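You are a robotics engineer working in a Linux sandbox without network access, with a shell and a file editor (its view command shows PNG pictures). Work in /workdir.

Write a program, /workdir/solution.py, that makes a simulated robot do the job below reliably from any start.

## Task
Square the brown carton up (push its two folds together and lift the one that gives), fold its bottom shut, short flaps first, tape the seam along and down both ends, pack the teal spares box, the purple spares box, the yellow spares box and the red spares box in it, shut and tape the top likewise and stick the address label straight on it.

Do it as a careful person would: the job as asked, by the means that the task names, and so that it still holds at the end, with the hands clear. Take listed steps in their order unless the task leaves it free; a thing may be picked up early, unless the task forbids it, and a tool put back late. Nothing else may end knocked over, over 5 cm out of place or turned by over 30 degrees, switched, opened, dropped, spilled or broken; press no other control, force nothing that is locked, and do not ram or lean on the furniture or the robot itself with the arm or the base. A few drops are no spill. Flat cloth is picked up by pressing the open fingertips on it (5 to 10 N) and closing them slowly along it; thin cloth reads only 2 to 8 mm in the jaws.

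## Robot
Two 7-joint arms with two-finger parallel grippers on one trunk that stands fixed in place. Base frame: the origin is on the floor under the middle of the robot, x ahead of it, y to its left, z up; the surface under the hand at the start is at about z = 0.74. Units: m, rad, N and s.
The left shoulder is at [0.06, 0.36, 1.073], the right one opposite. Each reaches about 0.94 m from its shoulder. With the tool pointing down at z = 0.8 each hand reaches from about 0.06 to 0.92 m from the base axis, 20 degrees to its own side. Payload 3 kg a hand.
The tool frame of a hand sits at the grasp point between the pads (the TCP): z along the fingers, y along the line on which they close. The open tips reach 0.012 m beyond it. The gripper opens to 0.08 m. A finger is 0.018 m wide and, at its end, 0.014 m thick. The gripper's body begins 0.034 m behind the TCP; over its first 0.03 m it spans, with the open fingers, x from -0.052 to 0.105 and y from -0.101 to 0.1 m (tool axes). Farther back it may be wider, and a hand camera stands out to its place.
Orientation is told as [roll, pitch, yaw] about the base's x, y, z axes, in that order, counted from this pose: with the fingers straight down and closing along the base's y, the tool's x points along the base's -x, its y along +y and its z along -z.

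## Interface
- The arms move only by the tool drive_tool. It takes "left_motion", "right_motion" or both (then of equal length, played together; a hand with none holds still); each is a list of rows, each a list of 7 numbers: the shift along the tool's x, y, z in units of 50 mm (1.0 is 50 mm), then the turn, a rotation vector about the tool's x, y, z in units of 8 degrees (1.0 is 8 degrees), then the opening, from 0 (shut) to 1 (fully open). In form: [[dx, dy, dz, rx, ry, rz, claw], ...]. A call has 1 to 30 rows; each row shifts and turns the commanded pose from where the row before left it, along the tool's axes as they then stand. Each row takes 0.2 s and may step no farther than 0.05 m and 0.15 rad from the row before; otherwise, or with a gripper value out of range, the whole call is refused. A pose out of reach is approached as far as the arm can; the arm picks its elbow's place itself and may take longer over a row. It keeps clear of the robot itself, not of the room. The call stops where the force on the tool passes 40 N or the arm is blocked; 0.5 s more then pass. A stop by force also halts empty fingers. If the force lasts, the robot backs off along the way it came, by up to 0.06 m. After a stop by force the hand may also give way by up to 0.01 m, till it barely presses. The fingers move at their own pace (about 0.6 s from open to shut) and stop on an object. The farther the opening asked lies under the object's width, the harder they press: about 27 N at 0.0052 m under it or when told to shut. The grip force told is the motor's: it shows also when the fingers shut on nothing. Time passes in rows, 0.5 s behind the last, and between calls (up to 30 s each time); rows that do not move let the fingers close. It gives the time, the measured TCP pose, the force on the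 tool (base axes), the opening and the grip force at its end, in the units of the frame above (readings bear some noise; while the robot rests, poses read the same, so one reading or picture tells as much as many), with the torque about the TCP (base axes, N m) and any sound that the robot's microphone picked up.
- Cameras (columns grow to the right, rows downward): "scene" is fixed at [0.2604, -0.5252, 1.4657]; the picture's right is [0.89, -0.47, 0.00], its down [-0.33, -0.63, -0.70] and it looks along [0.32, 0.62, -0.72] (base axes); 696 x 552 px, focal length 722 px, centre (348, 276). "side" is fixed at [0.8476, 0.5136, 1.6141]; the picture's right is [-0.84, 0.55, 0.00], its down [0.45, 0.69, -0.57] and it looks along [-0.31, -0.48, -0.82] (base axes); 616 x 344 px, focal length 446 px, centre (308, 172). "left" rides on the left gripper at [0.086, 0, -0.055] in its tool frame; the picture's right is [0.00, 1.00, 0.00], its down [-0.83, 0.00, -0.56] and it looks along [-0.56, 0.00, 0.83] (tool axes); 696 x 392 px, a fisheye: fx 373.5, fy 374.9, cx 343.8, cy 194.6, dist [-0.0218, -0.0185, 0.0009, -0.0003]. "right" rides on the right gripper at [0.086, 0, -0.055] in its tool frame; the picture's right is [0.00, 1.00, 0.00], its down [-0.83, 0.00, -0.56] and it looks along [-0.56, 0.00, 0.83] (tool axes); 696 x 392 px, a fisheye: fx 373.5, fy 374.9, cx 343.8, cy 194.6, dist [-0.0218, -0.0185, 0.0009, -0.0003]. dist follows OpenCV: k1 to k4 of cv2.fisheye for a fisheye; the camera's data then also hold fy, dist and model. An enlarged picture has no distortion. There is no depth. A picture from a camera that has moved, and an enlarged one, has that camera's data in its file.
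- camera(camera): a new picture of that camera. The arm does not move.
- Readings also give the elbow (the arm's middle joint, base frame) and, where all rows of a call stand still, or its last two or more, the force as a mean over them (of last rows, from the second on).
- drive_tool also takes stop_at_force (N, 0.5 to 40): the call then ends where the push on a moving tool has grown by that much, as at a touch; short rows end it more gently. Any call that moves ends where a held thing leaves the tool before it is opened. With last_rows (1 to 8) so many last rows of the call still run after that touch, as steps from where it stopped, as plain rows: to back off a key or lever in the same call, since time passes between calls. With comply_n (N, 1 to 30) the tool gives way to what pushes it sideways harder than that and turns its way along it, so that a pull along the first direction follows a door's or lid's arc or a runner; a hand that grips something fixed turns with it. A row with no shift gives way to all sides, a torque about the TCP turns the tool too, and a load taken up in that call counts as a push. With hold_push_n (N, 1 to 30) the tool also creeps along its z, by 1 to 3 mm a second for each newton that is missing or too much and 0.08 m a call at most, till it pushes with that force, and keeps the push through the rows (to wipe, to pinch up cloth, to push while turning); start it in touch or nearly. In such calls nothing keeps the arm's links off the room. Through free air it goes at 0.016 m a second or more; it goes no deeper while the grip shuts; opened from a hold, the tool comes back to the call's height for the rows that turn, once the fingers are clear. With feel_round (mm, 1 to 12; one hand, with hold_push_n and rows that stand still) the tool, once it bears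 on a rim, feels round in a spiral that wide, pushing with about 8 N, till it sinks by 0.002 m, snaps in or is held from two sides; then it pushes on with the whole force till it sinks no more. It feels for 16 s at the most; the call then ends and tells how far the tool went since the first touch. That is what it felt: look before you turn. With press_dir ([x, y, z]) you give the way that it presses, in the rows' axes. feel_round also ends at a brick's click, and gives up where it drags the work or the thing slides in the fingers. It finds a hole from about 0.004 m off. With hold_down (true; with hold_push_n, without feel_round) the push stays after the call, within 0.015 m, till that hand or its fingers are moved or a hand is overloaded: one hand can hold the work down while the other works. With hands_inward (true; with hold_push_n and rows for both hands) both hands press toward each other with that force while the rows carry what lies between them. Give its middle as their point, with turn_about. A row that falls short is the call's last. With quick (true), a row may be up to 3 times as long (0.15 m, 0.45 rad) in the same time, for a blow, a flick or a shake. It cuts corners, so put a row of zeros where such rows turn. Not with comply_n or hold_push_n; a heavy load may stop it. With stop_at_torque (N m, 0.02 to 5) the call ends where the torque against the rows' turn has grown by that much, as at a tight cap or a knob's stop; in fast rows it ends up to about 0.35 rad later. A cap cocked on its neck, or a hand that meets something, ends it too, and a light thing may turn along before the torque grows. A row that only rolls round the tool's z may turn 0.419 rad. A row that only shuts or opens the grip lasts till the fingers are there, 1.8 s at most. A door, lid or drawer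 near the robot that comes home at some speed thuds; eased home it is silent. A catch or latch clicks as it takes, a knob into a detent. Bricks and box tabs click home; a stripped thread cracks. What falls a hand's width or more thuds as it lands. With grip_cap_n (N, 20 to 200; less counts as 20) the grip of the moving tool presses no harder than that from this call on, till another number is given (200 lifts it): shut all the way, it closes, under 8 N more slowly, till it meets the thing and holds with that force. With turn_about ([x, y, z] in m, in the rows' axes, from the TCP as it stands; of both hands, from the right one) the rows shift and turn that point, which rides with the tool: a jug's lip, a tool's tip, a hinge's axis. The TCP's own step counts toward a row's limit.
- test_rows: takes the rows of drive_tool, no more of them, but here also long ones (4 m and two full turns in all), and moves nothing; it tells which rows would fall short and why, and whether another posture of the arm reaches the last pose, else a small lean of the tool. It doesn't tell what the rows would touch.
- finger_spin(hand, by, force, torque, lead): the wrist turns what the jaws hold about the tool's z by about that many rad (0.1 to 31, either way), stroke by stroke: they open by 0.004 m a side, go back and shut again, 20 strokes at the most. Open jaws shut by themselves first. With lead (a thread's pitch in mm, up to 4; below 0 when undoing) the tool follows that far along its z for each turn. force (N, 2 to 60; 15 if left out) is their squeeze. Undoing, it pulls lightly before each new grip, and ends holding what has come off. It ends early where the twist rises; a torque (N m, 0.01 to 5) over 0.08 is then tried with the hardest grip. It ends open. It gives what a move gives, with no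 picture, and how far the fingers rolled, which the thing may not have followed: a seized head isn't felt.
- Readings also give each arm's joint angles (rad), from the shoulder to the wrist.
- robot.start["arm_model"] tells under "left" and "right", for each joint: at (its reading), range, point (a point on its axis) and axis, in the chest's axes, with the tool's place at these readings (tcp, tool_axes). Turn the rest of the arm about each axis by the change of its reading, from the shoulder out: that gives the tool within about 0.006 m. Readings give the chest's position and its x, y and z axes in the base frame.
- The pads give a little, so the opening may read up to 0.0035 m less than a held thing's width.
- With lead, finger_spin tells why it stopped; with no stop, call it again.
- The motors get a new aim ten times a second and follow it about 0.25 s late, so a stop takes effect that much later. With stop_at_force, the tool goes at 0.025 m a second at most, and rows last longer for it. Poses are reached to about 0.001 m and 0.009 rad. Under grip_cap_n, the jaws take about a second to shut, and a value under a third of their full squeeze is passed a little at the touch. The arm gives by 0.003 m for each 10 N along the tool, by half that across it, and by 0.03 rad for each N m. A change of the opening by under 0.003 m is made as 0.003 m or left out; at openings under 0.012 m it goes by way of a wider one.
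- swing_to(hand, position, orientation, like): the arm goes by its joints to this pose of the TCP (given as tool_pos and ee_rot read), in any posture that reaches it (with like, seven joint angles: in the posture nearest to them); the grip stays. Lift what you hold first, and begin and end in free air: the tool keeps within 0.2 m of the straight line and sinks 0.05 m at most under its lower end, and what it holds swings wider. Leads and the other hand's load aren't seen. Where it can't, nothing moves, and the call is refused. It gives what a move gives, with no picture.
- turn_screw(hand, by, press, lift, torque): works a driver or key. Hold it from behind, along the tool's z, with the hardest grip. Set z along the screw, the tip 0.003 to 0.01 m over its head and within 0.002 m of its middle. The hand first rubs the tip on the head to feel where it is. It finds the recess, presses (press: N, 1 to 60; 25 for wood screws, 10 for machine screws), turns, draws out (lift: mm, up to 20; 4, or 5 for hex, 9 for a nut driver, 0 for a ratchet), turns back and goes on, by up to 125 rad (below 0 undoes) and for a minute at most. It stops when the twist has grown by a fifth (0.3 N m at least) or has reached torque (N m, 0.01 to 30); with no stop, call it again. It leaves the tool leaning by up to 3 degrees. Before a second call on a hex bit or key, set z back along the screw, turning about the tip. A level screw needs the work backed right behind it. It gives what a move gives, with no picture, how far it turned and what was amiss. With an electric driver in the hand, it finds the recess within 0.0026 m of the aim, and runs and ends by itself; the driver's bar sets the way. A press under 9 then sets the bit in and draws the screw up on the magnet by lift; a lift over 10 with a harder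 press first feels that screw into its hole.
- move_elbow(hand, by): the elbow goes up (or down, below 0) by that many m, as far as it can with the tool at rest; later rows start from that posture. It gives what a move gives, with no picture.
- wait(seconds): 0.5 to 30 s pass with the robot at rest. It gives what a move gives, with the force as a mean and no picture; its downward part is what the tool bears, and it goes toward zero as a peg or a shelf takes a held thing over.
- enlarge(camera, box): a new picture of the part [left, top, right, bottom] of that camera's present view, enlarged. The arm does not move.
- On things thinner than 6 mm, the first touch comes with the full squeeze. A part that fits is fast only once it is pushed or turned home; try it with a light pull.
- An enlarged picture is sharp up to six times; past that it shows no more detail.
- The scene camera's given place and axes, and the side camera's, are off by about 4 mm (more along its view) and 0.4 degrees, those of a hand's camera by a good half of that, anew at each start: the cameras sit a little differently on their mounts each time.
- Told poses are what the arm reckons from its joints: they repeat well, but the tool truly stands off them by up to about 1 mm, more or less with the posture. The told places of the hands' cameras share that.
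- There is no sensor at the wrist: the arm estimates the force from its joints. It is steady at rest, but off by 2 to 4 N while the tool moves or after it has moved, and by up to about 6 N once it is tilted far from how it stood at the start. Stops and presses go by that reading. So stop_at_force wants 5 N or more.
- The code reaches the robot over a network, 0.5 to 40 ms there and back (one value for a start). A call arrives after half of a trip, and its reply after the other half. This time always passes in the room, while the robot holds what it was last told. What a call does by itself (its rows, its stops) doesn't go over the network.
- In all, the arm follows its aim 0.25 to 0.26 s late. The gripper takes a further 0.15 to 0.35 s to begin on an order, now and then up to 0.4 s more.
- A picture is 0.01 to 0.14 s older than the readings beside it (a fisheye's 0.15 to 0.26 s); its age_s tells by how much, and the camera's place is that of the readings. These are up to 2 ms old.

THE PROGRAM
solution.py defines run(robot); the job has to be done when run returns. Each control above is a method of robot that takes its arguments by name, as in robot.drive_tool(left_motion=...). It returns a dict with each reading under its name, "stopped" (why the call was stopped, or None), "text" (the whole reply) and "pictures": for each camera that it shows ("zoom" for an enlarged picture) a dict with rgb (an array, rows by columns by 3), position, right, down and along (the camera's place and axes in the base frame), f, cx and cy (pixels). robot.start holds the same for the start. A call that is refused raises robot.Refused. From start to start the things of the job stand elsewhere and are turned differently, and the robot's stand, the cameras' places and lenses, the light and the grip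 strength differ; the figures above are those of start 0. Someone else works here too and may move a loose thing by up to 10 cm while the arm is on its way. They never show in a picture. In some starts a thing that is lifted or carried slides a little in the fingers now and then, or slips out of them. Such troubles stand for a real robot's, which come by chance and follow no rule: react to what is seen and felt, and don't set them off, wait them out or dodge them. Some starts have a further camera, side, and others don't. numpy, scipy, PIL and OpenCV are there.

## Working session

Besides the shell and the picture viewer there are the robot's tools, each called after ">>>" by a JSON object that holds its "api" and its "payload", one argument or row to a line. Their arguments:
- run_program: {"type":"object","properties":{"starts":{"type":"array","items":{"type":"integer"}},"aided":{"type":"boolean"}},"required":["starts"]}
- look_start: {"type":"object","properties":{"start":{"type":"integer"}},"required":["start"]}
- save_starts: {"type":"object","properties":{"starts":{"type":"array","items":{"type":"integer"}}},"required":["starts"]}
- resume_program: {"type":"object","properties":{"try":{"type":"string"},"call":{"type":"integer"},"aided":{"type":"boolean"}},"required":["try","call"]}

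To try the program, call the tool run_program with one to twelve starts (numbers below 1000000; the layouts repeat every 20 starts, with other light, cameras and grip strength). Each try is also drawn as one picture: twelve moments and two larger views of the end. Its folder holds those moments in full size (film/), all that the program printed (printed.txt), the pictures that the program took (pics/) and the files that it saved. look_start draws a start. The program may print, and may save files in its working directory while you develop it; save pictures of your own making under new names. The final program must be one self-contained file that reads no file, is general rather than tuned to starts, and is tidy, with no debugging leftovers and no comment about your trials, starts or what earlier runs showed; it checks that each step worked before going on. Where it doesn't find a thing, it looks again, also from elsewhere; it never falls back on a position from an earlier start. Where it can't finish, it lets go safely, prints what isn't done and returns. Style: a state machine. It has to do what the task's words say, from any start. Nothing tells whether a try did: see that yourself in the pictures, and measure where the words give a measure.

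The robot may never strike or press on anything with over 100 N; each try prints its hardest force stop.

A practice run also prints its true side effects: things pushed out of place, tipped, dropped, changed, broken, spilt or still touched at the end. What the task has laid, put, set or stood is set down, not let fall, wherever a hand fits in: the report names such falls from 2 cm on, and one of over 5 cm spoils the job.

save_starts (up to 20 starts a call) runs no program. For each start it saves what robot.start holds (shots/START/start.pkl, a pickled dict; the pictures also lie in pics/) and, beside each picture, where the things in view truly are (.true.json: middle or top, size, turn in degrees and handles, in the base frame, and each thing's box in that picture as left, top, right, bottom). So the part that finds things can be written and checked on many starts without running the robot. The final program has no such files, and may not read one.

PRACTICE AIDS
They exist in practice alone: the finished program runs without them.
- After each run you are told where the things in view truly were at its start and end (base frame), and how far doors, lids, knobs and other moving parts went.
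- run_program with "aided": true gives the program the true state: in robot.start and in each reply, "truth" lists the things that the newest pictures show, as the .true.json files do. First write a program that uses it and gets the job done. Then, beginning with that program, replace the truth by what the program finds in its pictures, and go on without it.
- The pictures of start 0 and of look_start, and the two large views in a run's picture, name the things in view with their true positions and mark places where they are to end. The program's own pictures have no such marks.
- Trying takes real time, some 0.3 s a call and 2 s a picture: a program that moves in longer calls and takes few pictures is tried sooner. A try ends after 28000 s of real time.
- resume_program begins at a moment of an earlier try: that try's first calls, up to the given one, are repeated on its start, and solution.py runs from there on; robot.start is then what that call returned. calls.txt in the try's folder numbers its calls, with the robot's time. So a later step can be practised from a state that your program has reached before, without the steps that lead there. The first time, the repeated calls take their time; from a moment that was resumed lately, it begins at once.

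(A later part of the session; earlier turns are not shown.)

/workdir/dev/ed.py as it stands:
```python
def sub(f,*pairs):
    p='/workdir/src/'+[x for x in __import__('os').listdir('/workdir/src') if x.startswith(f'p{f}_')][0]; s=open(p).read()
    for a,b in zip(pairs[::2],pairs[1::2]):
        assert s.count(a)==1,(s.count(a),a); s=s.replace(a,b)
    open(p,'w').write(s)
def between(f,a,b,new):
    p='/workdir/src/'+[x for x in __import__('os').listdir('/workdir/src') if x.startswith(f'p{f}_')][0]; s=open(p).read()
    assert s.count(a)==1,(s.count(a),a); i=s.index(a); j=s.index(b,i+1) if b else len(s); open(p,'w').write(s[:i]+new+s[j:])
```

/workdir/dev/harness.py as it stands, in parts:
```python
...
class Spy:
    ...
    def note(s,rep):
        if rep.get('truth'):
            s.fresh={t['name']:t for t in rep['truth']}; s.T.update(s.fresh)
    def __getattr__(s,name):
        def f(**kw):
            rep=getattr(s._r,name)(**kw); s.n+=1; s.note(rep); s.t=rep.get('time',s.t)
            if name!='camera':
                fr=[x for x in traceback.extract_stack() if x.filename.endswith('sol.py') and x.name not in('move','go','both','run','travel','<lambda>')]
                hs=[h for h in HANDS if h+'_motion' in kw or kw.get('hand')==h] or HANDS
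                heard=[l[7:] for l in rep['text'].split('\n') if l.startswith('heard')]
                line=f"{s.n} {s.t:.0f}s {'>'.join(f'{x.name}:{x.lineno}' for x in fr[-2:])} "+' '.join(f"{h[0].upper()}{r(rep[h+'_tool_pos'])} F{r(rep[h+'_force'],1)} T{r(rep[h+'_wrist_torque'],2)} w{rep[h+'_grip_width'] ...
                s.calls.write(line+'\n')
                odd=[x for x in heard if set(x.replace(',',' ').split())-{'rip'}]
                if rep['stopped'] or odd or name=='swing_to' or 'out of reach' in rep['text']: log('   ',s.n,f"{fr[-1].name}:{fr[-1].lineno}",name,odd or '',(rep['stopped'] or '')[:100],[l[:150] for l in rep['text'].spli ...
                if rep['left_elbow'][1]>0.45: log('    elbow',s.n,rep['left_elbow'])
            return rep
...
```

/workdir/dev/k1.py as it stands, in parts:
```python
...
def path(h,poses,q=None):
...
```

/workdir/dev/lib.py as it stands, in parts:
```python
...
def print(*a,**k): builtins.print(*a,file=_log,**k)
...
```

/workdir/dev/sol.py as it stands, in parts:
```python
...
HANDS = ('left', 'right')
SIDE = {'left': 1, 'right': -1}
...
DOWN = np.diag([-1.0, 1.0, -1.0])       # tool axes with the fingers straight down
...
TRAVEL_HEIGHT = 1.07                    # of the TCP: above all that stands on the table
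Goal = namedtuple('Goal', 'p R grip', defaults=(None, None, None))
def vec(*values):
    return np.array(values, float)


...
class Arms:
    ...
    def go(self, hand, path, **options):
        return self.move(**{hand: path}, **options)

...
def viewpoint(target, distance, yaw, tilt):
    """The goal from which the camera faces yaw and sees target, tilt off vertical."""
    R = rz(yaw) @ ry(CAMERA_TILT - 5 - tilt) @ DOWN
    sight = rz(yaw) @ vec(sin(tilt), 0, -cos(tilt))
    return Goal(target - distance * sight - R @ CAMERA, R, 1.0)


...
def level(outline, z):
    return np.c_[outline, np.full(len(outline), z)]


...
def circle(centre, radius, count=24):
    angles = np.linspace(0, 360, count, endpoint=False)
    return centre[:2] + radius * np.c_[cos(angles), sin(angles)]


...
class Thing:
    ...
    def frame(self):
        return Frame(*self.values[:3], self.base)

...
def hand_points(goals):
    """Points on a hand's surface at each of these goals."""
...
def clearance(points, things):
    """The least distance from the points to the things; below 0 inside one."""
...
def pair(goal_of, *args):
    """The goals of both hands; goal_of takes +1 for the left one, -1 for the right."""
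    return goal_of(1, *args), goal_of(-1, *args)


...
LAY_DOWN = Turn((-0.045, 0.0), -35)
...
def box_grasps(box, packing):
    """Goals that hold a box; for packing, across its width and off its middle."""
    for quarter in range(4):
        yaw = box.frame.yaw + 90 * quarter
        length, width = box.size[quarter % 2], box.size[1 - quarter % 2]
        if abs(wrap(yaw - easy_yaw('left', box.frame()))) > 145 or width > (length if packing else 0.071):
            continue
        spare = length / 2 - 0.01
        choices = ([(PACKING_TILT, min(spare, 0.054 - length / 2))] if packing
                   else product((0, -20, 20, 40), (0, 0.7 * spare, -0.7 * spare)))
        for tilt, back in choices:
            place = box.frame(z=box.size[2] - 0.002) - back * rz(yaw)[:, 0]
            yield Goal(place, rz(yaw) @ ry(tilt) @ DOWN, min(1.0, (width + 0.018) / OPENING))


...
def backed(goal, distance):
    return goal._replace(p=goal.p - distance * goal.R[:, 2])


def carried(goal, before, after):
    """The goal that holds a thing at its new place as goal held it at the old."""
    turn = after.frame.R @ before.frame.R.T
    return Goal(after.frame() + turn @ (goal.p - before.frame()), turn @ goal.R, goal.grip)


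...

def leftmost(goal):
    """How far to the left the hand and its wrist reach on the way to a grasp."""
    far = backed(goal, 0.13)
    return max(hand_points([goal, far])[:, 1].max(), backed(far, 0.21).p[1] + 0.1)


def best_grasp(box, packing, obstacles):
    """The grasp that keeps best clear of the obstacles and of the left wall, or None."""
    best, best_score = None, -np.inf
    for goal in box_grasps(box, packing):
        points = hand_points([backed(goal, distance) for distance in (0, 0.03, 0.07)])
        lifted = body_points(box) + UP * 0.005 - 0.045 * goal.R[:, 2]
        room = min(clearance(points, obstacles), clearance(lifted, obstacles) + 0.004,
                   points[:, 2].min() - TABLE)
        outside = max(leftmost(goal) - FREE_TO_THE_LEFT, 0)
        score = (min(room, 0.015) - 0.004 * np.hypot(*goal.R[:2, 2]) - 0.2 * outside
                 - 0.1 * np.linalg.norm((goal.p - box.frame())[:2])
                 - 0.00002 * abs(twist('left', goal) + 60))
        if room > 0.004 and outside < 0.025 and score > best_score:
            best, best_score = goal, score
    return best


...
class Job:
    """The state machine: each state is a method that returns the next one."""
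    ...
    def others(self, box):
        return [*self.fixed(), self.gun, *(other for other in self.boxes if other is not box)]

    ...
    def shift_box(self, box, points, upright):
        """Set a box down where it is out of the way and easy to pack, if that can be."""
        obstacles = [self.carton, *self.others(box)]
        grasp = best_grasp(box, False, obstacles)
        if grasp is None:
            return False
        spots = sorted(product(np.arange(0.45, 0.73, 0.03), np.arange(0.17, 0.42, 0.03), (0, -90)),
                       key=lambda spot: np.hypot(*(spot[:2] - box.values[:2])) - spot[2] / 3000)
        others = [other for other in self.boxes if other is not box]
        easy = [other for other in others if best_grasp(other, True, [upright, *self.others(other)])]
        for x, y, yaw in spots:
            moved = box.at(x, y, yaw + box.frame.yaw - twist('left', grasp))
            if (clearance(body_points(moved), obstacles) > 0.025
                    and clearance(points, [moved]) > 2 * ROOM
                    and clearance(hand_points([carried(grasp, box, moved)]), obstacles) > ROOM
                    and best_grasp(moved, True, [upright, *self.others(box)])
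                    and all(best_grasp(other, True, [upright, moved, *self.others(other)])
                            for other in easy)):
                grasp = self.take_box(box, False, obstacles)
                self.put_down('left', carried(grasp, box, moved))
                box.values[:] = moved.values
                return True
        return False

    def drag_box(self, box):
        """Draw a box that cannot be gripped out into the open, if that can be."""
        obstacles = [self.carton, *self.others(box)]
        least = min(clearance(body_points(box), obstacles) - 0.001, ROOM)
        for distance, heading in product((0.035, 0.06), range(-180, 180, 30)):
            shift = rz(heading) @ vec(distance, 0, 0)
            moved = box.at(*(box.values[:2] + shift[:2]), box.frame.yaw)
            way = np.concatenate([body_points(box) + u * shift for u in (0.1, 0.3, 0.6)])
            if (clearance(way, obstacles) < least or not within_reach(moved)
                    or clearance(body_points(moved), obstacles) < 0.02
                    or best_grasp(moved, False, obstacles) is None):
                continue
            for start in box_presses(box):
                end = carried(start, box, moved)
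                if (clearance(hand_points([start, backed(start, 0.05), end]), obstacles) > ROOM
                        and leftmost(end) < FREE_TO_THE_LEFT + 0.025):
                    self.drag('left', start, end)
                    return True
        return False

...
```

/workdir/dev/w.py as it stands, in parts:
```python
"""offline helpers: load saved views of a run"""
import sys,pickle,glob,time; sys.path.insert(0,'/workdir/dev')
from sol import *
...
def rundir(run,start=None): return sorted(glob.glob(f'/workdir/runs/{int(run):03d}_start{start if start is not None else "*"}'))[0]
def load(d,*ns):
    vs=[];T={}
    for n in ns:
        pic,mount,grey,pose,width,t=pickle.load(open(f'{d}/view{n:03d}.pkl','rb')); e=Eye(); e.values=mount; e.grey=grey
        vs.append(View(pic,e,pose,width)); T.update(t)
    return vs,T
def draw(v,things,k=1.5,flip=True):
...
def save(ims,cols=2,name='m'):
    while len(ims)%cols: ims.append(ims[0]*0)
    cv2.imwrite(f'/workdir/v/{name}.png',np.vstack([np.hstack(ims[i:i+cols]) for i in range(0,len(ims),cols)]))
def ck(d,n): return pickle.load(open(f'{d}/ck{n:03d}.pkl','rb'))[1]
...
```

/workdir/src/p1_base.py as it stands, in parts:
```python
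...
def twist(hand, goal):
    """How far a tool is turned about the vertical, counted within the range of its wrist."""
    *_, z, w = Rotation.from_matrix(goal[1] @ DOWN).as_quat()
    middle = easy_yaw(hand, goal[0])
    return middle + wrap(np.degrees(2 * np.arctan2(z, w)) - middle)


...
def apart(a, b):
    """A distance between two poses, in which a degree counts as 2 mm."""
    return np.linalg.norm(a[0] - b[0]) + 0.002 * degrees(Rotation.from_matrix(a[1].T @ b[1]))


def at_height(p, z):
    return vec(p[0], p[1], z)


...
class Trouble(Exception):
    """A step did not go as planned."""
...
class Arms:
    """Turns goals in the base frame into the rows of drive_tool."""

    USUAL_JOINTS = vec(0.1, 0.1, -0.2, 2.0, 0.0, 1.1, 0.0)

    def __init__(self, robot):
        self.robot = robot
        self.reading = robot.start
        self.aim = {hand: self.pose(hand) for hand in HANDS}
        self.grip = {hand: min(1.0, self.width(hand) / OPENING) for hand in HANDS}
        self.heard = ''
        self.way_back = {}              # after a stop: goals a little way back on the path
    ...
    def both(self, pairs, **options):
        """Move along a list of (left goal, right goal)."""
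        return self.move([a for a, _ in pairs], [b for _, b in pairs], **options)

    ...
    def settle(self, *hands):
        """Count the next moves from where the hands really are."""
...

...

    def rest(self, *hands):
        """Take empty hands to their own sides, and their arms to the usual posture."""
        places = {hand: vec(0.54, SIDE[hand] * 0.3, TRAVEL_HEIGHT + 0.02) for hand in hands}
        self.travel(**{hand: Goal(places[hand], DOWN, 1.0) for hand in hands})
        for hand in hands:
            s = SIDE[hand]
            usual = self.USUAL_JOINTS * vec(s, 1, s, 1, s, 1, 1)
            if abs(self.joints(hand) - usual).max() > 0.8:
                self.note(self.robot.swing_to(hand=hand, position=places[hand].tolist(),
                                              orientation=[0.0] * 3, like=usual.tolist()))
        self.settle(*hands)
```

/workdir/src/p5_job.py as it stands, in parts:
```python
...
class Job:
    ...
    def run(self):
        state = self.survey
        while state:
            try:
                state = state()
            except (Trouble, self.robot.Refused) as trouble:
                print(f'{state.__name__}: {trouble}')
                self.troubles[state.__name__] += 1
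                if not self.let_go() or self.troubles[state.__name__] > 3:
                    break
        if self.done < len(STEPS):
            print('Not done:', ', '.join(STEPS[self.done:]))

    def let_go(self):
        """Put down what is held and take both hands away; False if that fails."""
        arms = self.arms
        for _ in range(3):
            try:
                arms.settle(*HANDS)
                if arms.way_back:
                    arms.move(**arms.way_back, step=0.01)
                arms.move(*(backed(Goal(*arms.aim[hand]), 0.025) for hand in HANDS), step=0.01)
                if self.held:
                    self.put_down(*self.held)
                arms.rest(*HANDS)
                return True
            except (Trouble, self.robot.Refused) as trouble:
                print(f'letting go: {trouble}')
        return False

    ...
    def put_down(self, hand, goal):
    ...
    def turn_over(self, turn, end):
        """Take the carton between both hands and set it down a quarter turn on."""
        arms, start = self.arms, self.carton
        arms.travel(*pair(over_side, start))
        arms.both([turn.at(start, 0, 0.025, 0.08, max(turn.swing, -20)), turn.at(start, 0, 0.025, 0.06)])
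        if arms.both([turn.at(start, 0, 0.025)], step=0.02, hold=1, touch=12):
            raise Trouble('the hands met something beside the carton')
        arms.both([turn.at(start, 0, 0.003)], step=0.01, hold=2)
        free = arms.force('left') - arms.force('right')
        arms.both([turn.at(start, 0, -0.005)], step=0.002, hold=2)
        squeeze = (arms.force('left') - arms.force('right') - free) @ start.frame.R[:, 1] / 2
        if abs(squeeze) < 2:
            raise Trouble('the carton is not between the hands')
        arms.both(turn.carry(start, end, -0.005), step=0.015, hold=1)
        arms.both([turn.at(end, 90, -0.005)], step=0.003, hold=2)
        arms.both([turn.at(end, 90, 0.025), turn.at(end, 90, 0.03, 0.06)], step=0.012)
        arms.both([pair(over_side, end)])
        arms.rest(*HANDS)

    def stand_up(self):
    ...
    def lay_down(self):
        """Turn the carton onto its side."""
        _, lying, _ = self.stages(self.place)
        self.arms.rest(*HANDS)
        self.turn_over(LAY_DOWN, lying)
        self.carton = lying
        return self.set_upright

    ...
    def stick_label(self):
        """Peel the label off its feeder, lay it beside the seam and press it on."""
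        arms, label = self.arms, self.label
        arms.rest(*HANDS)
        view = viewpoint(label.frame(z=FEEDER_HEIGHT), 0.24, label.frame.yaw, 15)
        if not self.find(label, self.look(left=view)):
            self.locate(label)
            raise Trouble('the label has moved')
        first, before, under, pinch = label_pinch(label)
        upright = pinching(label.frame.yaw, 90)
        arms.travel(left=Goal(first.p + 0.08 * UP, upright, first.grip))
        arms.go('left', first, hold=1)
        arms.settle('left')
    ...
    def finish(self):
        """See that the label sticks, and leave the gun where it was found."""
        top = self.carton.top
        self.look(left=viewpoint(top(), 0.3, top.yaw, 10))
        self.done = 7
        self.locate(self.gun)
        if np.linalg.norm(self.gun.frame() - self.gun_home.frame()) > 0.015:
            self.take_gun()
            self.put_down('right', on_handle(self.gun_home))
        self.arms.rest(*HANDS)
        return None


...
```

View /workdir/v/m.png

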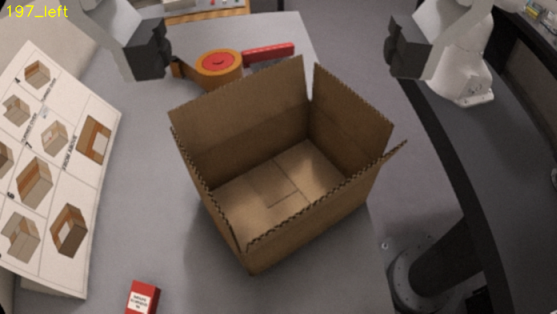

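```bash
cd /workdir && python3 - <<'EOF'
import sys; sys.path.insert(0,'/workdir/dev')
from ed import *
between(4,"def leftmost(","def best_grasp(",'''def left_arm_points(goals):
    """Points on the left hand and on the underside of its wrist at each of these goals."""
    clouds = [hand_points(goals)]
    for goal in goals:
        joint, axis = backed(goal, 0.21).p, goal.R[:, 2]
        inward = np.cross(axis, np.cross(vec(0.2, 0.33, 1.3) - joint, axis))
        for distance in (0.02, 0.09, 0.16):
            middle = joint + distance * inward / np.linalg.norm(inward)
            clouds += [level(circle(middle, radius, 8), middle[2] - drop)
                       for radius, drop in ((0.09, 0.02), (0.05, 0.065))]
    return np.concatenate(clouds)


def leftmost(goal):
    """How far to the left the hand and its wrist reach on the way to a goal."""
    return left_arm_points([goal, backed(goal, 0.13)])[:, 1].max()


''')
sub(4,"points = hand_points([backed(goal, distance)","points = left_arm_points([backed(goal, distance)","))) > 145 or","))) > 155 or")
sub(5,"clearance(hand_points([start, backed(start, 0.05), end]), obstacles)","clearance(left_arm_points([start, backed(start, 0.05), end]), obstacles)",
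"clearance(hand_points([carried(grasp, box, moved)]), obstacles)","clearance(left_arm_points([carried(grasp, box, moved)]), obstacles)")
EOF
dev/S "ck='/workdir/runs/076_start19/ck222.pkl'"; python3 - <<'EOF'
import sys; sys.path.insert(0,'/workdir/dev')
from w import *
d=rundir(76); J=ck(d,239); j=Job.__new__(Job); vars(j).update(J)
b=j.boxes[0]; print(b.values)
for g in [*box_grasps(b,True),*list(box_grasps(b,False))[:12:3]]:
    pts=left_arm_points([backed(g,x) for x in (0,.03,.07)]); ob=[j.carton,*j.others(b)]
    print(np.round(g.p-b.frame(),3),np.round(g.R[:,2],2),round(twist('left',g)),[round(clearance(pts,[o])*1e3) for o in ob],round(leftmost(g),3))
EOF
```

```text
[ 0.763   0.076  75.6428]
[-0.005 -0.021  0.023] [-0.03 -0.1  -0.99] 76 [32, 37, 29, 328, 172] 0.237
[0.005 0.021 0.023] [ 0.03  0.1  -0.99] -104 [41, 0, 28, 401, 179] 0.239
[0.    0.    0.023] [ 0.  0. -1.] 76 [38, 22, 28, 343, 175] 0.232
[0.    0.    0.023] [ 0.08  0.33 -0.94] 76 [11, 37, 31, 306, 191] 0.194
[0.    0.    0.023] [-0.08 -0.33 -0.94] 76 [47, 2, 20, 367, 171] 0.298
[0.    0.    0.023] [-0.16 -0.62 -0.77] 76 [77, -10, 17, 403, 181] 0.376
```

>>> {"api": "resume_program", "payload": {
  "try": "076_start19",
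  "call": 222,
  "aided": true
}}

```text
start 19: the program ran to its end; ended at 625 s after 36 calls; force stops 0; side effects: none; picture: runs/077_start19/film.png
truly, at the start (base frame, m): brown carton middle [0.573, -0.035, 0.742], turned -90.0 degrees; teal spares box middle [0.604, 0.352, 0.76], turned 169.0 degrees; brown carton inside top [0.528, -0.035, 0.823], turned -90.0 degrees; purple spares box middle [0.569, 0.201, 0.761], turned 141.0 degrees; yellow spares box middle [0.436, 0.169, 0.756], turned 78.0 degrees; red spares box middle [0.763, 0.076, 0.752], turned 166.0 degrees; address label middle [0.73, 0.215, 0.815], turned -90.0 degrees; brown carton back wall middle [0.573, -0.195, 0.751], turned to 178.0 degrees (shut 90.0, open 0.0); brown carton back top flap middle [0.664, -0.195, 0.751], turned to 0.0 degrees (shut 90.0, open 0.0); brown carton back bottom flap middle [0.482, -0.195, 0.751], turned to 0.0 degrees (shut 90.0, open 0.0); brown carton front top flap middle [0.664, -0.035, 0.742], turned to 0.0 degrees (shut 90.0, open 0.0); brown carton left wall middle [0.573, -0.005, 0.748], turned to 2.0 degrees (shut 90.0, open 0.0); brown carton left top flap middle [0.66, -0.005, 0.748], turned to 0.0 degrees (shut 90.0, open 0.0); red tape gun middle [0.604, -0.441, 0.769], turned 10.0 degrees; brown carton front bottom flap middle [0.482, -0.035, 0.742], turned to 0.0 degrees (shut 90.0, open 0.0); brown carton left bottom flap middle [0.486, -0.005, 0.748], turned to 0.0 degrees (shut 90.0, open 0.0)
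truly, at the end (base frame, m): brown carton middle [0.496, -0.015, 0.792], turned 27.0 degrees; teal spares box middle [0.552, -0.119, 0.764], turned -152.0 degrees; brown carton inside top [0.533, -0.087, 0.748], turned 27.0 degrees; purple spares box middle [0.517, -0.051, 0.765], turned -152.0 degrees; yellow spares box middle [0.436, 0.169, 0.756], turned 78.0 degrees; red spares box middle [0.552, -0.122, 0.796], turned 27.0 degrees; address label middle [0.73, 0.215, 0.815], turned -90.0 degrees; brown carton back top flap middle [0.576, -0.169, 0.882], turned to -15.0 degrees (shut 90.0, open 0.0); brown carton left top flap middle [0.434, -0.139, 0.88], turned to 0.2 degrees (shut 90.0, open 0.0); brown carton front top flap middle [0.491, -0.006, 0.882], turned to -14.8 degrees (shut 90.0, open 0.0); brown carton right top flap middle [0.633, -0.036, 0.88], turned to 0.1 degrees (shut 90.0, open 0.0); brown carton back wall middle [0.572, -0.16, 0.792], turned to 90.4 degrees (shut 90.0, open 0.0); brown carton left wall middle [0.434, -0.139, 0.792], turned to 89.6 degrees (shut 90.0, open 0.0)
truly, parts that move: brown carton back wall turns from 90 (shut) to 0 (open) degrees: 178 at the start, 90.4 to 178 on the way, 90.4 at the end; brown carton back top flap turns from 90 (shut) to 0 (open) degrees: 0 at the start, -15 to 0 on the way, -15 at the end; brown carton back bottom flap turns from 90 (shut) to 0 (open) degrees: 0 at the start, 0 to 90 on the way, 90 at the end; brown carton front top flap turns from 90 (shut) to 0 (open) degrees: 0 at the start, -14.8 to 0 on the way, -14.8 at the end; brown carton left wall turns from 90 (shut) to 0 (open) degrees: 2 at the start, 2 to 89.6 on the way, 89.6 at the end; brown carton left top flap turns from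 90 (shut) to 0 (open) degrees: 0 at the start, 0 to 0.2 on the way, 0.2 at the end; brown carton front bottom flap turns from 90 (shut) to 0 (open) degrees: 0 at the start, 0 to 90.2 on the way, 90.2 at the end; brown carton left bottom flap turns from 90 (shut) to 0 (open) degrees: 0 at the start, 0 to 89.9 on the way, 89.9 at the end
pack: stopped in row 9 (left hand): the arm was blocked; the commanded pose is now the measured one
letting go: stopped in row 5 (left hand): the arm was blocked (forearm on something outside); the commanded pose is now the measured one
letting go: stopped in row 4 (left hand): the arm was blocked (forearm on something outside); the commanded pose is now the measured one
letting go: stopped in row 5 (left hand): the arm was blocked (forearm on something outside); the commanded pose is now the measured one
Not done: pack the boxes, fold its top shut, tape its top, stick the label on
```

```bash
cd /workdir && dev/L | cut -c1-200
```

```text
== /workdir/runs/077_start19
[222|561s] pack
     225 find Carton/Ss[0.534 -0.086] [28.0 1.0 -0.0 1.0 -16.0 -13.0] s0.95 err[-0.4 1.0] z0.792 yaw 27.0 bt=-15 ft=-15 bw=90 lw=90 rw=90 lb=90 bb=90
     234 near red[0.763 0.078] [75.7] s1.00 err[-0.0 1.8 -0.3]
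[245|606s] pack
     248 find Carton/Ss[0.534 -0.086] [28.0 1.0 -1.0 1.0 -15.0 -13.0] s0.94 err[-0.0 1.4] z0.792 yaw 27.0 bt=-15 ft=-15 bw=90 lw=90 rw=90 lb=90 rb=90
    249 look:1067 drive_tool  stopped in row 9 (left hand): the arm was blocked; the commanded pose is now the measured one 
!! pack: stopped in row 9 (left hand): the arm was blocked; the commanded pose is now the measured one
    252 rest:227 drive_tool  stopped in row 5 (left hand): the arm was blocked (forearm on something outside); the commanded pose 
!! letting go: stopped in row 5 (left hand): the arm was blocked (forearm on something outside); the commanded pose is now the measured one
    255 rest:227 drive_tool  stopped in row 4 (left hand): the arm was blocked (forearm on something outside); the commanded pose 
!! letting go: stopped in row 4 (left hand): the arm was blocked (forearm on something outside); the commanded pose is now the measured one
    258 rest:227 drive_tool  stopped in row 5 (left hand): the arm was blocked (forearm on something outside); the commanded pose 
!! letting go: stopped in row 5 (left hand): the arm was blocked (forearm on something outside); the commanded pose is now the measured one
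!! Not done: pack the boxes, fold its top shut, tape its top, stick the label on
END done 3 {'pack': 2} 626s
```

```bash
cd /workdir && sed -E 's/F\[[^]]*\] T\[[^]]*\] //g' runs/077*/trace.txt | cut -c1-180 | head -22; python3 - <<'EOF'
import sys; sys.path.insert(0,'/workdir/dev')
from w import *
d=rundir(76); vs,T=load(d,217,222); d=rundir(77); ns=sorted(int(f[-7:-4]) for f in glob.glob(d+'/view*')); print(ns)
v2,T=load(d,*ns[-4:-2])
save([draw(v,[],1.0) for v in vs+v2])
EOF
```

```text
223 567s look_at_carton:1113>look:1067 L[0.552 0.063 1.125] w0.08 q[-0.3 0.0 0.8 1.9 0.0 1.2 -1.2] el[0.14 0.32 1.39] R[0.515 -0.235 1.123] w0.08 q[-0.0 -0.3 0.3 2.2 0.1 1.2 -1.3] 
226 572s overview:1073>look:1067 L[0.522 0.26 1.183] w0.08 q[-0.5 0.0 0.7 1.7 0.1 1.9 0.2] el[0.15 0.35 1.39] R[0.523 -0.259 1.182] w0.08 q[-0.2 0.0 0.4 1.7 0.1 1.9 0.2] el[0.15 -0
229 574s overview:1073>look:1067 L[0.563 0.26 1.204] w0.08 q[-0.6 -0.1 0.7 1.8 0.1 1.6 0.1] el[0.12 0.34 1.39] R[0.564 -0.259 1.202] w0.08 q[-0.2 -0.0 0.4 1.8 0.0 1.6 0.2] el[0.13 
232 576s pack:1534>rest:227 R[0.54 -0.299 1.09] w0.08 q[-0.3 -0.2 0.4 2.2 0.1 1.1 0.1] el[0.07 -0.33 1.4]  
233 580s take_box:1160>look:1067 L[0.762 0.068 0.895] w0.08 q[0.0 0.9 0.5 1.2 -0.4 1.1 1.8] el[0.36 0.31 1.2]  
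235 582s take_box:1165>pick_up:1127 L[0.759 0.063 0.833] w0.058 q[0.0 1.0 0.5 1.2 -0.4 1.0 1.9] el[0.37 0.31 1.17]  
236 585s take_box:1165>pick_up:1128 L[0.757 0.057 0.763] w0.058 q[0.1 1.2 0.5 1.1 -0.4 0.9 1.9] el[0.38 0.29 1.13]  
237 587s take_box:1165>pick_up:1130 L[0.757 0.057 0.763] w0.0393 q[0.1 1.2 0.5 1.1 -0.4 0.9 1.9] el[0.38 0.29 1.13]  
238 589s take_box:1165>pick_up:1133 L[0.759 0.064 0.823] w0.0393 q[0.0 1.1 0.5 1.2 -0.4 1.0 1.9] el[0.37 0.31 1.17]  
239 596s pack:1544 L[0.544 -0.107 1.0] w0.0393 q[0.0 0.8 1.0 1.5 -0.6 1.4 0.0] el[0.31 0.28 1.27]  
241 597s pack:1548 L[0.543 -0.105 0.901] w0.0393 q[0.1 0.9 0.9 1.6 -0.7 1.2 0.1] el[0.33 0.28 1.24]  
242 602s pack:1549 L[0.543 -0.105 0.807] w0.0393 q[0.1 1.0 0.8 1.6 -0.8 1.1 0.1] el[0.35 0.26 1.2]  
243 603s pack:1553 L[0.543 -0.105 0.807] w0.0523 q[0.1 1.0 0.8 1.6 -0.8 1.1 0.1] el[0.35 0.26 1.2]  
244 606s pack:1555 L[0.543 -0.105 1.0] w0.0523 q[0.0 0.7 1.0 1.5 -0.6 1.3 0.0] el[0.3 0.28 1.28]  
246 610s look_at_carton:1113>look:1067 L[0.551 0.063 1.123] w0.08 q[-0.9 0.5 1.6 1.9 -0.5 1.3 -0.8] el[0.21 0.41 1.36] R[0.514 -0.235 1.123] w0.08 q[-0.0 -0.3 0.3 2.2 0.1 1.2 -1.3]
249 613s overview:1073>look:1067 L[0.538 0.145 1.148] w0.08 q[-1.4 0.4 2.0 2.0 -0.4 1.3 -0.3] el[0.15 0.43 1.38] R[0.518 -0.245 1.148] w0.08 q[-0.1 -0.3 0.3 2.2 0.1 1.2 -0.7] el[0.
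250 614s let_go:1050 L[0.544 0.119 1.14] w0.08 q[-1.2 0.4 1.8 2.0 -0.3 1.3 -0.5] el[0.16 0.42 1.38] R[0.517 -0.242 1.14] w0.08 q[-0.1 -0.3 0.3 2.2 0.1 1.2 -0.9] el[0.05 -0.34 1.4] 
251 616s let_go:1051 L[0.544 0.12 1.165] w0.08 q[-1.2 0.4 1.9 1.9 -0.3 1.3 -0.5] el[0.16 0.42 1.38] R[0.517 -0.243 1.165] w0.08 q[-0.1 -0.3 0.3 2.1 0.1 1.3 -0.9] el[0.04 -0.34 1.4]
252 617s let_go:1054>rest:227 L[0.543 0.158 1.148] w0.08 q[-1.4 0.4 2.0 2.0 -0.4 1.3 -0.3] el[0.15 0.44 1.38] R[0.522 -0.256 1.148] w0.08 q[-0.1 -0.3 0.3 2.2 0.1 1.2 -0.6] el[0.05 
253 618s let_go:1050 L[0.544 0.138 1.158] w0.08 q[-1.3 0.4 1.9 1.9 -0.4 1.3 -0.4] el[0.16 0.43 1.38] R[0.516 -0.243 1.165] w0.08 q[-0.1 -0.3 0.3 2.1 0.1 1.3 -0.9] el[0.04 -0.34 1.4
254 619s let_go:1051 L[0.544 0.139 1.182] w0.08 q[-1.3 0.4 1.9 1.9 -0.4 1.4 -0.4] el[0.16 0.43 1.38] R[0.516 -0.243 1.19] w0.08 q[-0.1 -0.3 0.3 2.1 0.1 1.3 -0.9] el[0.04 -0.34 1.4]
255 621s let_go:1054>rest:227 L[0.544 0.154 1.174] w0.08 q[-1.4 0.4 2.0 1.9 -0.3 1.4 -0.3] el[0.15 0.43 1.38] R[0.519 -0.248 1.181] w0.08 q[-0.1 -0.3 0.3 2.1 0.1 1.3 -0.8] el[0.04 
[224, 225, 227, 228, 230, 231, 234, 240, 245, 247, 248]
```

View /workdir/v/m.png

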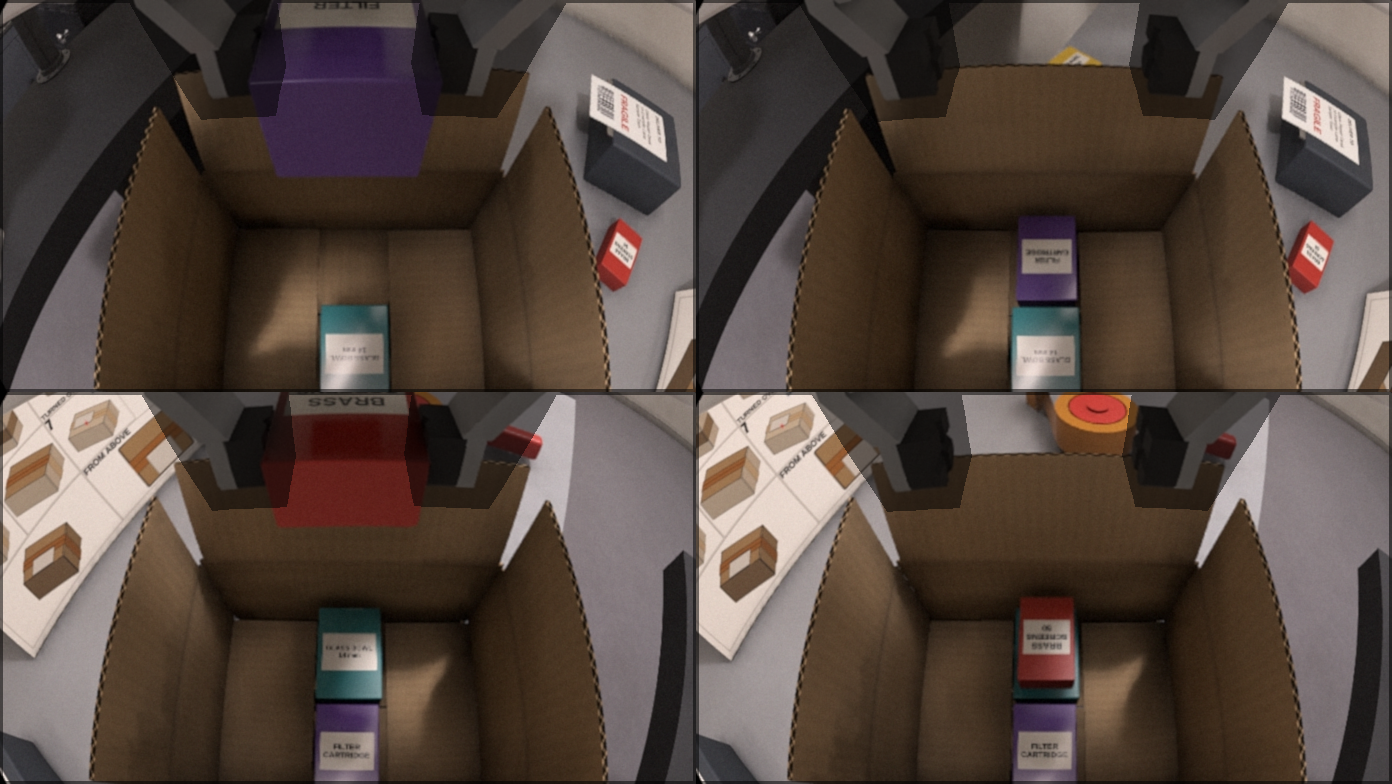

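```bash
cd /workdir && python3 - <<'EOF'
import sys; sys.path.insert(0,'/workdir/dev')
from ed import *
between(1,"    def rest(self","\n\n\n",'''    def rest(self, *hands):
        """Take empty hands up and to their own sides, with the arms in the usual posture."""
        for hand in hands:
            s, p = SIDE[hand], self.aim[hand][0]
            place = vec(0.54, s * 0.3, TRAVEL_HEIGHT + 0.02)
            usual = self.USUAL_JOINTS * vec(s, 1, s, 1, s, 1, 1)
            if p[2] < TRAVEL_HEIGHT - 0.005:
                self.go(hand, Goal(at_height(p, TRAVEL_HEIGHT)))
            if apart(self.aim[hand], (place, DOWN)) > 0.01:
                self.note(self.robot.swing_to(hand=hand, position=place.tolist(),
                                              orientation=[0.0] * 3, like=usual.tolist()))
                self.settle(hand)
                if self.reading['stopped']:
                    raise Trouble(self.reading['stopped'])''')
sub(1,"USUAL_JOINTS = vec(0.1, 0.1, -0.2, 2.0, 0.0, 1.1, 0.0)","USUAL_JOINTS = vec(0.2, -0.2, -0.1, 2.2, 0.0, 1.1, 0.1)")
sub(5,"""                state = state()
""","""                following = state()
                self.arms.rest(*HANDS)
                state = following
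""")
s=open('/workdir/src/p5_job.py').read()
s=s.replace("""        arms.both([pair(over_side, end)])
        arms.rest(*HANDS)
""","""        arms.both([pair(over_side, end)])
""").replace("""        self.put_down(*self.held)
        arms.rest(*HANDS)
""","""        self.put_down(*self.held)
""").replace("""        self.arms.rest(*HANDS)
        self.turn_over(LAY_DOWN""","""        self.turn_over(LAY_DOWN""").replace("""        arms.rest(*HANDS)
        view = viewpoint(label""","""        view = viewpoint(label""").replace("""        self.arms.rest(*HANDS)
        return None""","""        return None""")
open('/workdir/src/p5_job.py','w').write(s)
EOF
sed -i "s/ or name=='swing_to' or / or /" dev/harness.py
dev/S "ck='/workdir/runs/077_start19/ck245.pkl'"
```

```text
(no output)
```

>>> {"api": "resume_program", "payload": {
  "try": "077_start19",
  "call": 245,
  "aided": true
}}

```text
start 19: the program ran to its end; ended at 967 s after 156 calls; force stops 0; side effects: none; picture: runs/078_start19/film.png
truly, at the start (base frame, m): brown carton middle [0.573, -0.035, 0.742], turned -90.0 degrees; teal spares box middle [0.604, 0.352, 0.76], turned 169.0 degrees; brown carton inside top [0.528, -0.035, 0.823], turned -90.0 degrees; purple spares box middle [0.569, 0.201, 0.761], turned 141.0 degrees; yellow spares box middle [0.436, 0.169, 0.756], turned 78.0 degrees; red spares box middle [0.763, 0.076, 0.752], turned 166.0 degrees; address label middle [0.73, 0.215, 0.815], turned -90.0 degrees; brown carton back wall middle [0.573, -0.195, 0.751], turned to 178.0 degrees (shut 90.0, open 0.0); brown carton back top flap middle [0.664, -0.195, 0.751], turned to 0.0 degrees (shut 90.0, open 0.0); brown carton back bottom flap middle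 [0.482, -0.195, 0.751], turned to 0.0 degrees (shut 90.0, open 0.0); brown carton front top flap middle [0.664, -0.035, 0.742], turned to 0.0 degrees (shut 90.0, open 0.0); brown carton left wall middle [0.573, -0.005, 0.748], turned to 2.0 degrees (shut 90.0, open 0.0); brown carton left top flap middle [0.66, -0.005, 0.748], turned to 0.0 degrees (shut 90.0, open 0.0); red tape gun middle [0.604, -0.441, 0.769], turned 10.0 degrees; brown carton front bottom flap middle [0.482, -0.035, 0.742], turned to 0.0 degrees (shut 90.0, open 0.0); brown carton left bottom flap middle [0.486, -0.005, 0.748], turned to 0.0 degrees (shut 90.0, open 0.0)
truly, at the end (base frame, m): brown carton middle [0.495, -0.016, 0.792], turned 28.0 degrees; teal spares box middle [0.552, -0.12, 0.763], turned -152.0 degrees; brown carton inside top [0.533, -0.088, 0.748], turned 28.0 degrees; purple spares box middle [0.517, -0.051, 0.764], turned -152.0 degrees; address label middle [0.522, -0.049, 0.845], turned -62.0 degrees; brown carton back top flap middle [0.553, -0.124, 0.843], turned to 90.0 degrees (shut 90.0, open 0.0); brown carton left top flap middle [0.471, -0.121, 0.839], turned to 90.0 degrees (shut 90.0, open 0.0); brown carton back wall middle [0.572, -0.16, 0.792], turned to 90.3 degrees (shut 90.0, open 0.0); brown carton front top flap middle [0.514, -0.052, 0.843], turned to 90.3 degrees (shut 90.0, open 0.0); brown carton left wall middle [0.435, -0.14, 0.792], turned to 89.7 degrees (shut 90.0, open 0.0); brown carton right top flap middle [0.597, -0.055, 0.839], turned to 90.0 degrees (shut 90.0, open 0.0); red tape gun middle [0.604, -0.435, 0.769], turned 11.0 degrees; label feeder middle [0.756, 0.215, 0.777], turned -90.0 degrees; brown carton right wall middle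 [0.633, -0.036, 0.792], turned to 89.7 degrees (shut 90.0, open 0.0); brown carton right bottom flap middle [0.597, -0.055, 0.745], turned to 89.7 degrees (shut 90.0, open 0.0)
truly, parts that move: brown carton back wall turns from 90 (shut) to 0 (open) degrees: 178 at the start, 90.3 to 178 on the way, 90.3 at the end; brown carton back top flap turns from 90 (shut) to 0 (open) degrees: 0 at the start, -15 to 90.3 on the way, 90 at the end; brown carton back bottom flap turns from 90 (shut) to 0 (open) degrees: 0 at the start, 0 to 90 on the way, 90 at the end; brown carton front top flap turns from 90 (shut) to 0 (open) degrees: 0 at the start, -14.8 to 90.3 on the way, 90.3 at the end; brown carton left wall turns from 90 (shut) to 0 (open) degrees: 2 at the start, 2 to 89.7 on the way, 89.7 at the end; brown carton left top flap turns from 90 (shut) to 0 (open) degrees: 0 at the start, 0 to 141.6 on the way, 90 at the end; brown carton front bottom flap turns from 90 (shut) to 0 (open) degrees: 0 at the start, 0 to 90.2 on the way, 90 at the end; brown carton left bottom flap turns from 90 (shut) to 0 (open) degrees: 0 at the start, 0 to 89.9 on the way, 89.7 at the end
pack: stopped in row 9 (left hand): the arm was blocked; the commanded pose is now the measured one
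```

```bash
cd /workdir && dev/L | cut -c1-200
```

```text
== /workdir/runs/078_start19
[245|606s] pack
     248 find Carton/Ss[0.534 -0.086] [28.0 1.0 -0.0 1.0 -15.0 -13.0] s0.95 err[-0.1 1.4] z0.792 yaw 27.0 bt=-15 ft=-15 bw=90 lw=90 rw=90 lb=90 rb=90
    249 look:1072 drive_tool  stopped in row 9 (left hand): the arm was blocked; the commanded pose is now the measured one 
!! pack: stopped in row 9 (left hand): the arm was blocked; the commanded pose is now the measured one
[253|621s] pack
     256 find Carton/Ss[0.534 -0.087] [28.0 1.0 -0.0 1.0 -16.0 -14.0] s0.95 err[-0.3 0.7] z0.792 yaw 27.0 bt=-15 ft=-15 bw=90 lw=90 rw=90 lb=90 rb=90
     265 near yellow[0.436 0.168] [-101.6] s0.84 err[0.3 -0.7 0.4]
[279|672s] pack
[279|672s] fold_short
     282 find Carton/Ss[0.534 -0.087] [28.0 1.0 -1.0 1.0 -16.0 -14.0] s0.94 err[-0.2 0.7] z0.792 yaw 27.0 bt=-15 ft=-15 bw=90 lw=90 rw=90 lb=90 rb=90
[292|714s] fold_long
     295 find Carton/Ss[0.534 -0.086] [28.0 1.0 80.0 80.0 -16.0 -13.0] s0.94 err[0.1 0.4] z0.792 yaw 27.0 ft=-15 bt=-15 rt=84 lt=86 bw=90 rw=90 lw=90 rb=90 fb=90
[303|758s] tape
     306 find Carton/Ss[0.534 -0.086] [28.0 1.0 85.0 85.0 54.0 53.0] s0.96 err[0.2 1.0] z0.792 yaw 28.0 ft=52 bt=51 rt=87 lt=88 bw=90 rw=90 lw=90 rb=90 lb=90
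     310 find Gun[0.603 -0.435] [11.4] s0.72 err[-0.8 3.4 0.4]
     312 near Gun[0.603 -0.435] [11.2] s0.63 err[-0.7 3.2 0.2]
    338 tape_near_end:1494 drive_tool ['snap']  
[350|864s] check_tape
     353 find Carton/Ss[0.535 -0.086] [28.0 1.0 90.0 90.0 83.0 83.0] s0.94 err[0.2 1.2] z0.792 yaw 28.0 ft=90 bt=90 rt=90 lt=90 bw=90 rw=90 lw=90 rb=90 lb=90
[360|878s] stick_label
[391|955s] finish
END done 7 {'pack': 2} 967s
```

```bash
cd /workdir && python3 - <<'EOF'
import sys; sys.path.insert(0,'/workdir/dev')
from w import *
d=rundir(78); ns=sorted(int(f[-7:-4]) for f in glob.glob(d+'/view*')); print(ns)
ns=[n for n in ns if 351<n<394]; vs,T=load(d,*ns); print(ns)
save([draw(v,[],0.95) for v in vs])
EOF
```

```text
[247, 248, 255, 256, 258, 259, 261, 262, 265, 272, 277, 281, 282, 294, 295, 305, 306, 310, 312, 352, 353, 355, 356, 362, 369, 371, 373, 393, 395, 396, 398, 399]
[352, 353, 355, 356, 362, 369, 371, 373, 393]
```

View /workdir/v/m.png

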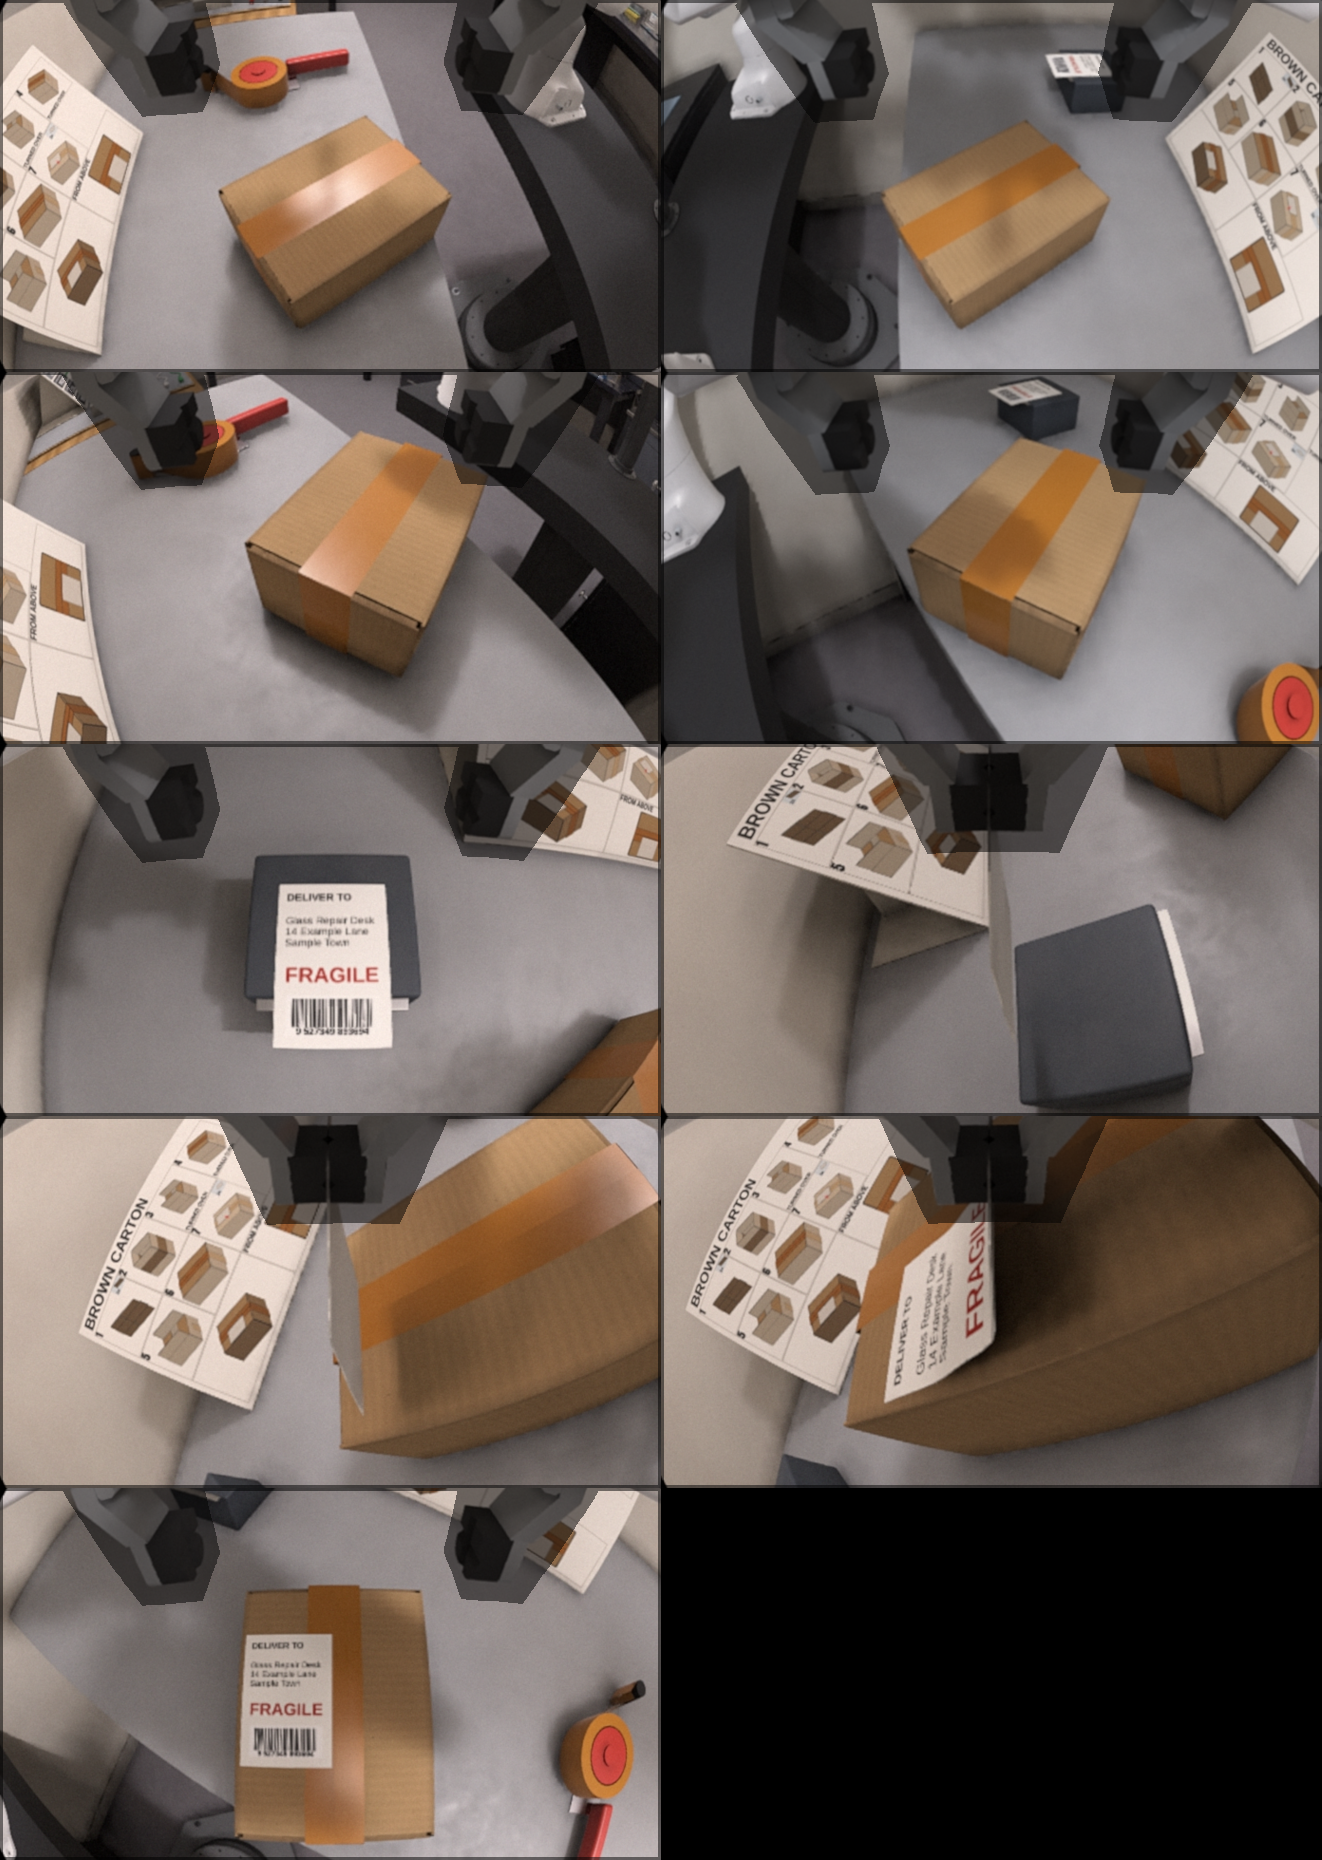

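```bash
cd /workdir && dev/S && cat > dev/B <<'EOF'
#!/bin/bash
# brief log of the last N runs: troubles, misses, odd finds
cd /workdir; for d in $(ls -d runs/* | tail -${1:-1}); do echo "== $d $(grep -c . $d/trace.txt)"; awk '/^\[/{st=$0;next} /MISS (Carton\/So|Flat)/&&st~/stand_up/{next} /!!|END|MISS|MOVED|stopped|reach|elbow|Trace|Error|\[.[a-r]|\[.[t-z]|CHECK/{ if(st!=last){printf "%s\n",st;last=st}; print substr($0,1,170)}' $d/log.txt | head -${2:-25}; done
EOF
chmod +x dev/B
```

```text
(no output)
```

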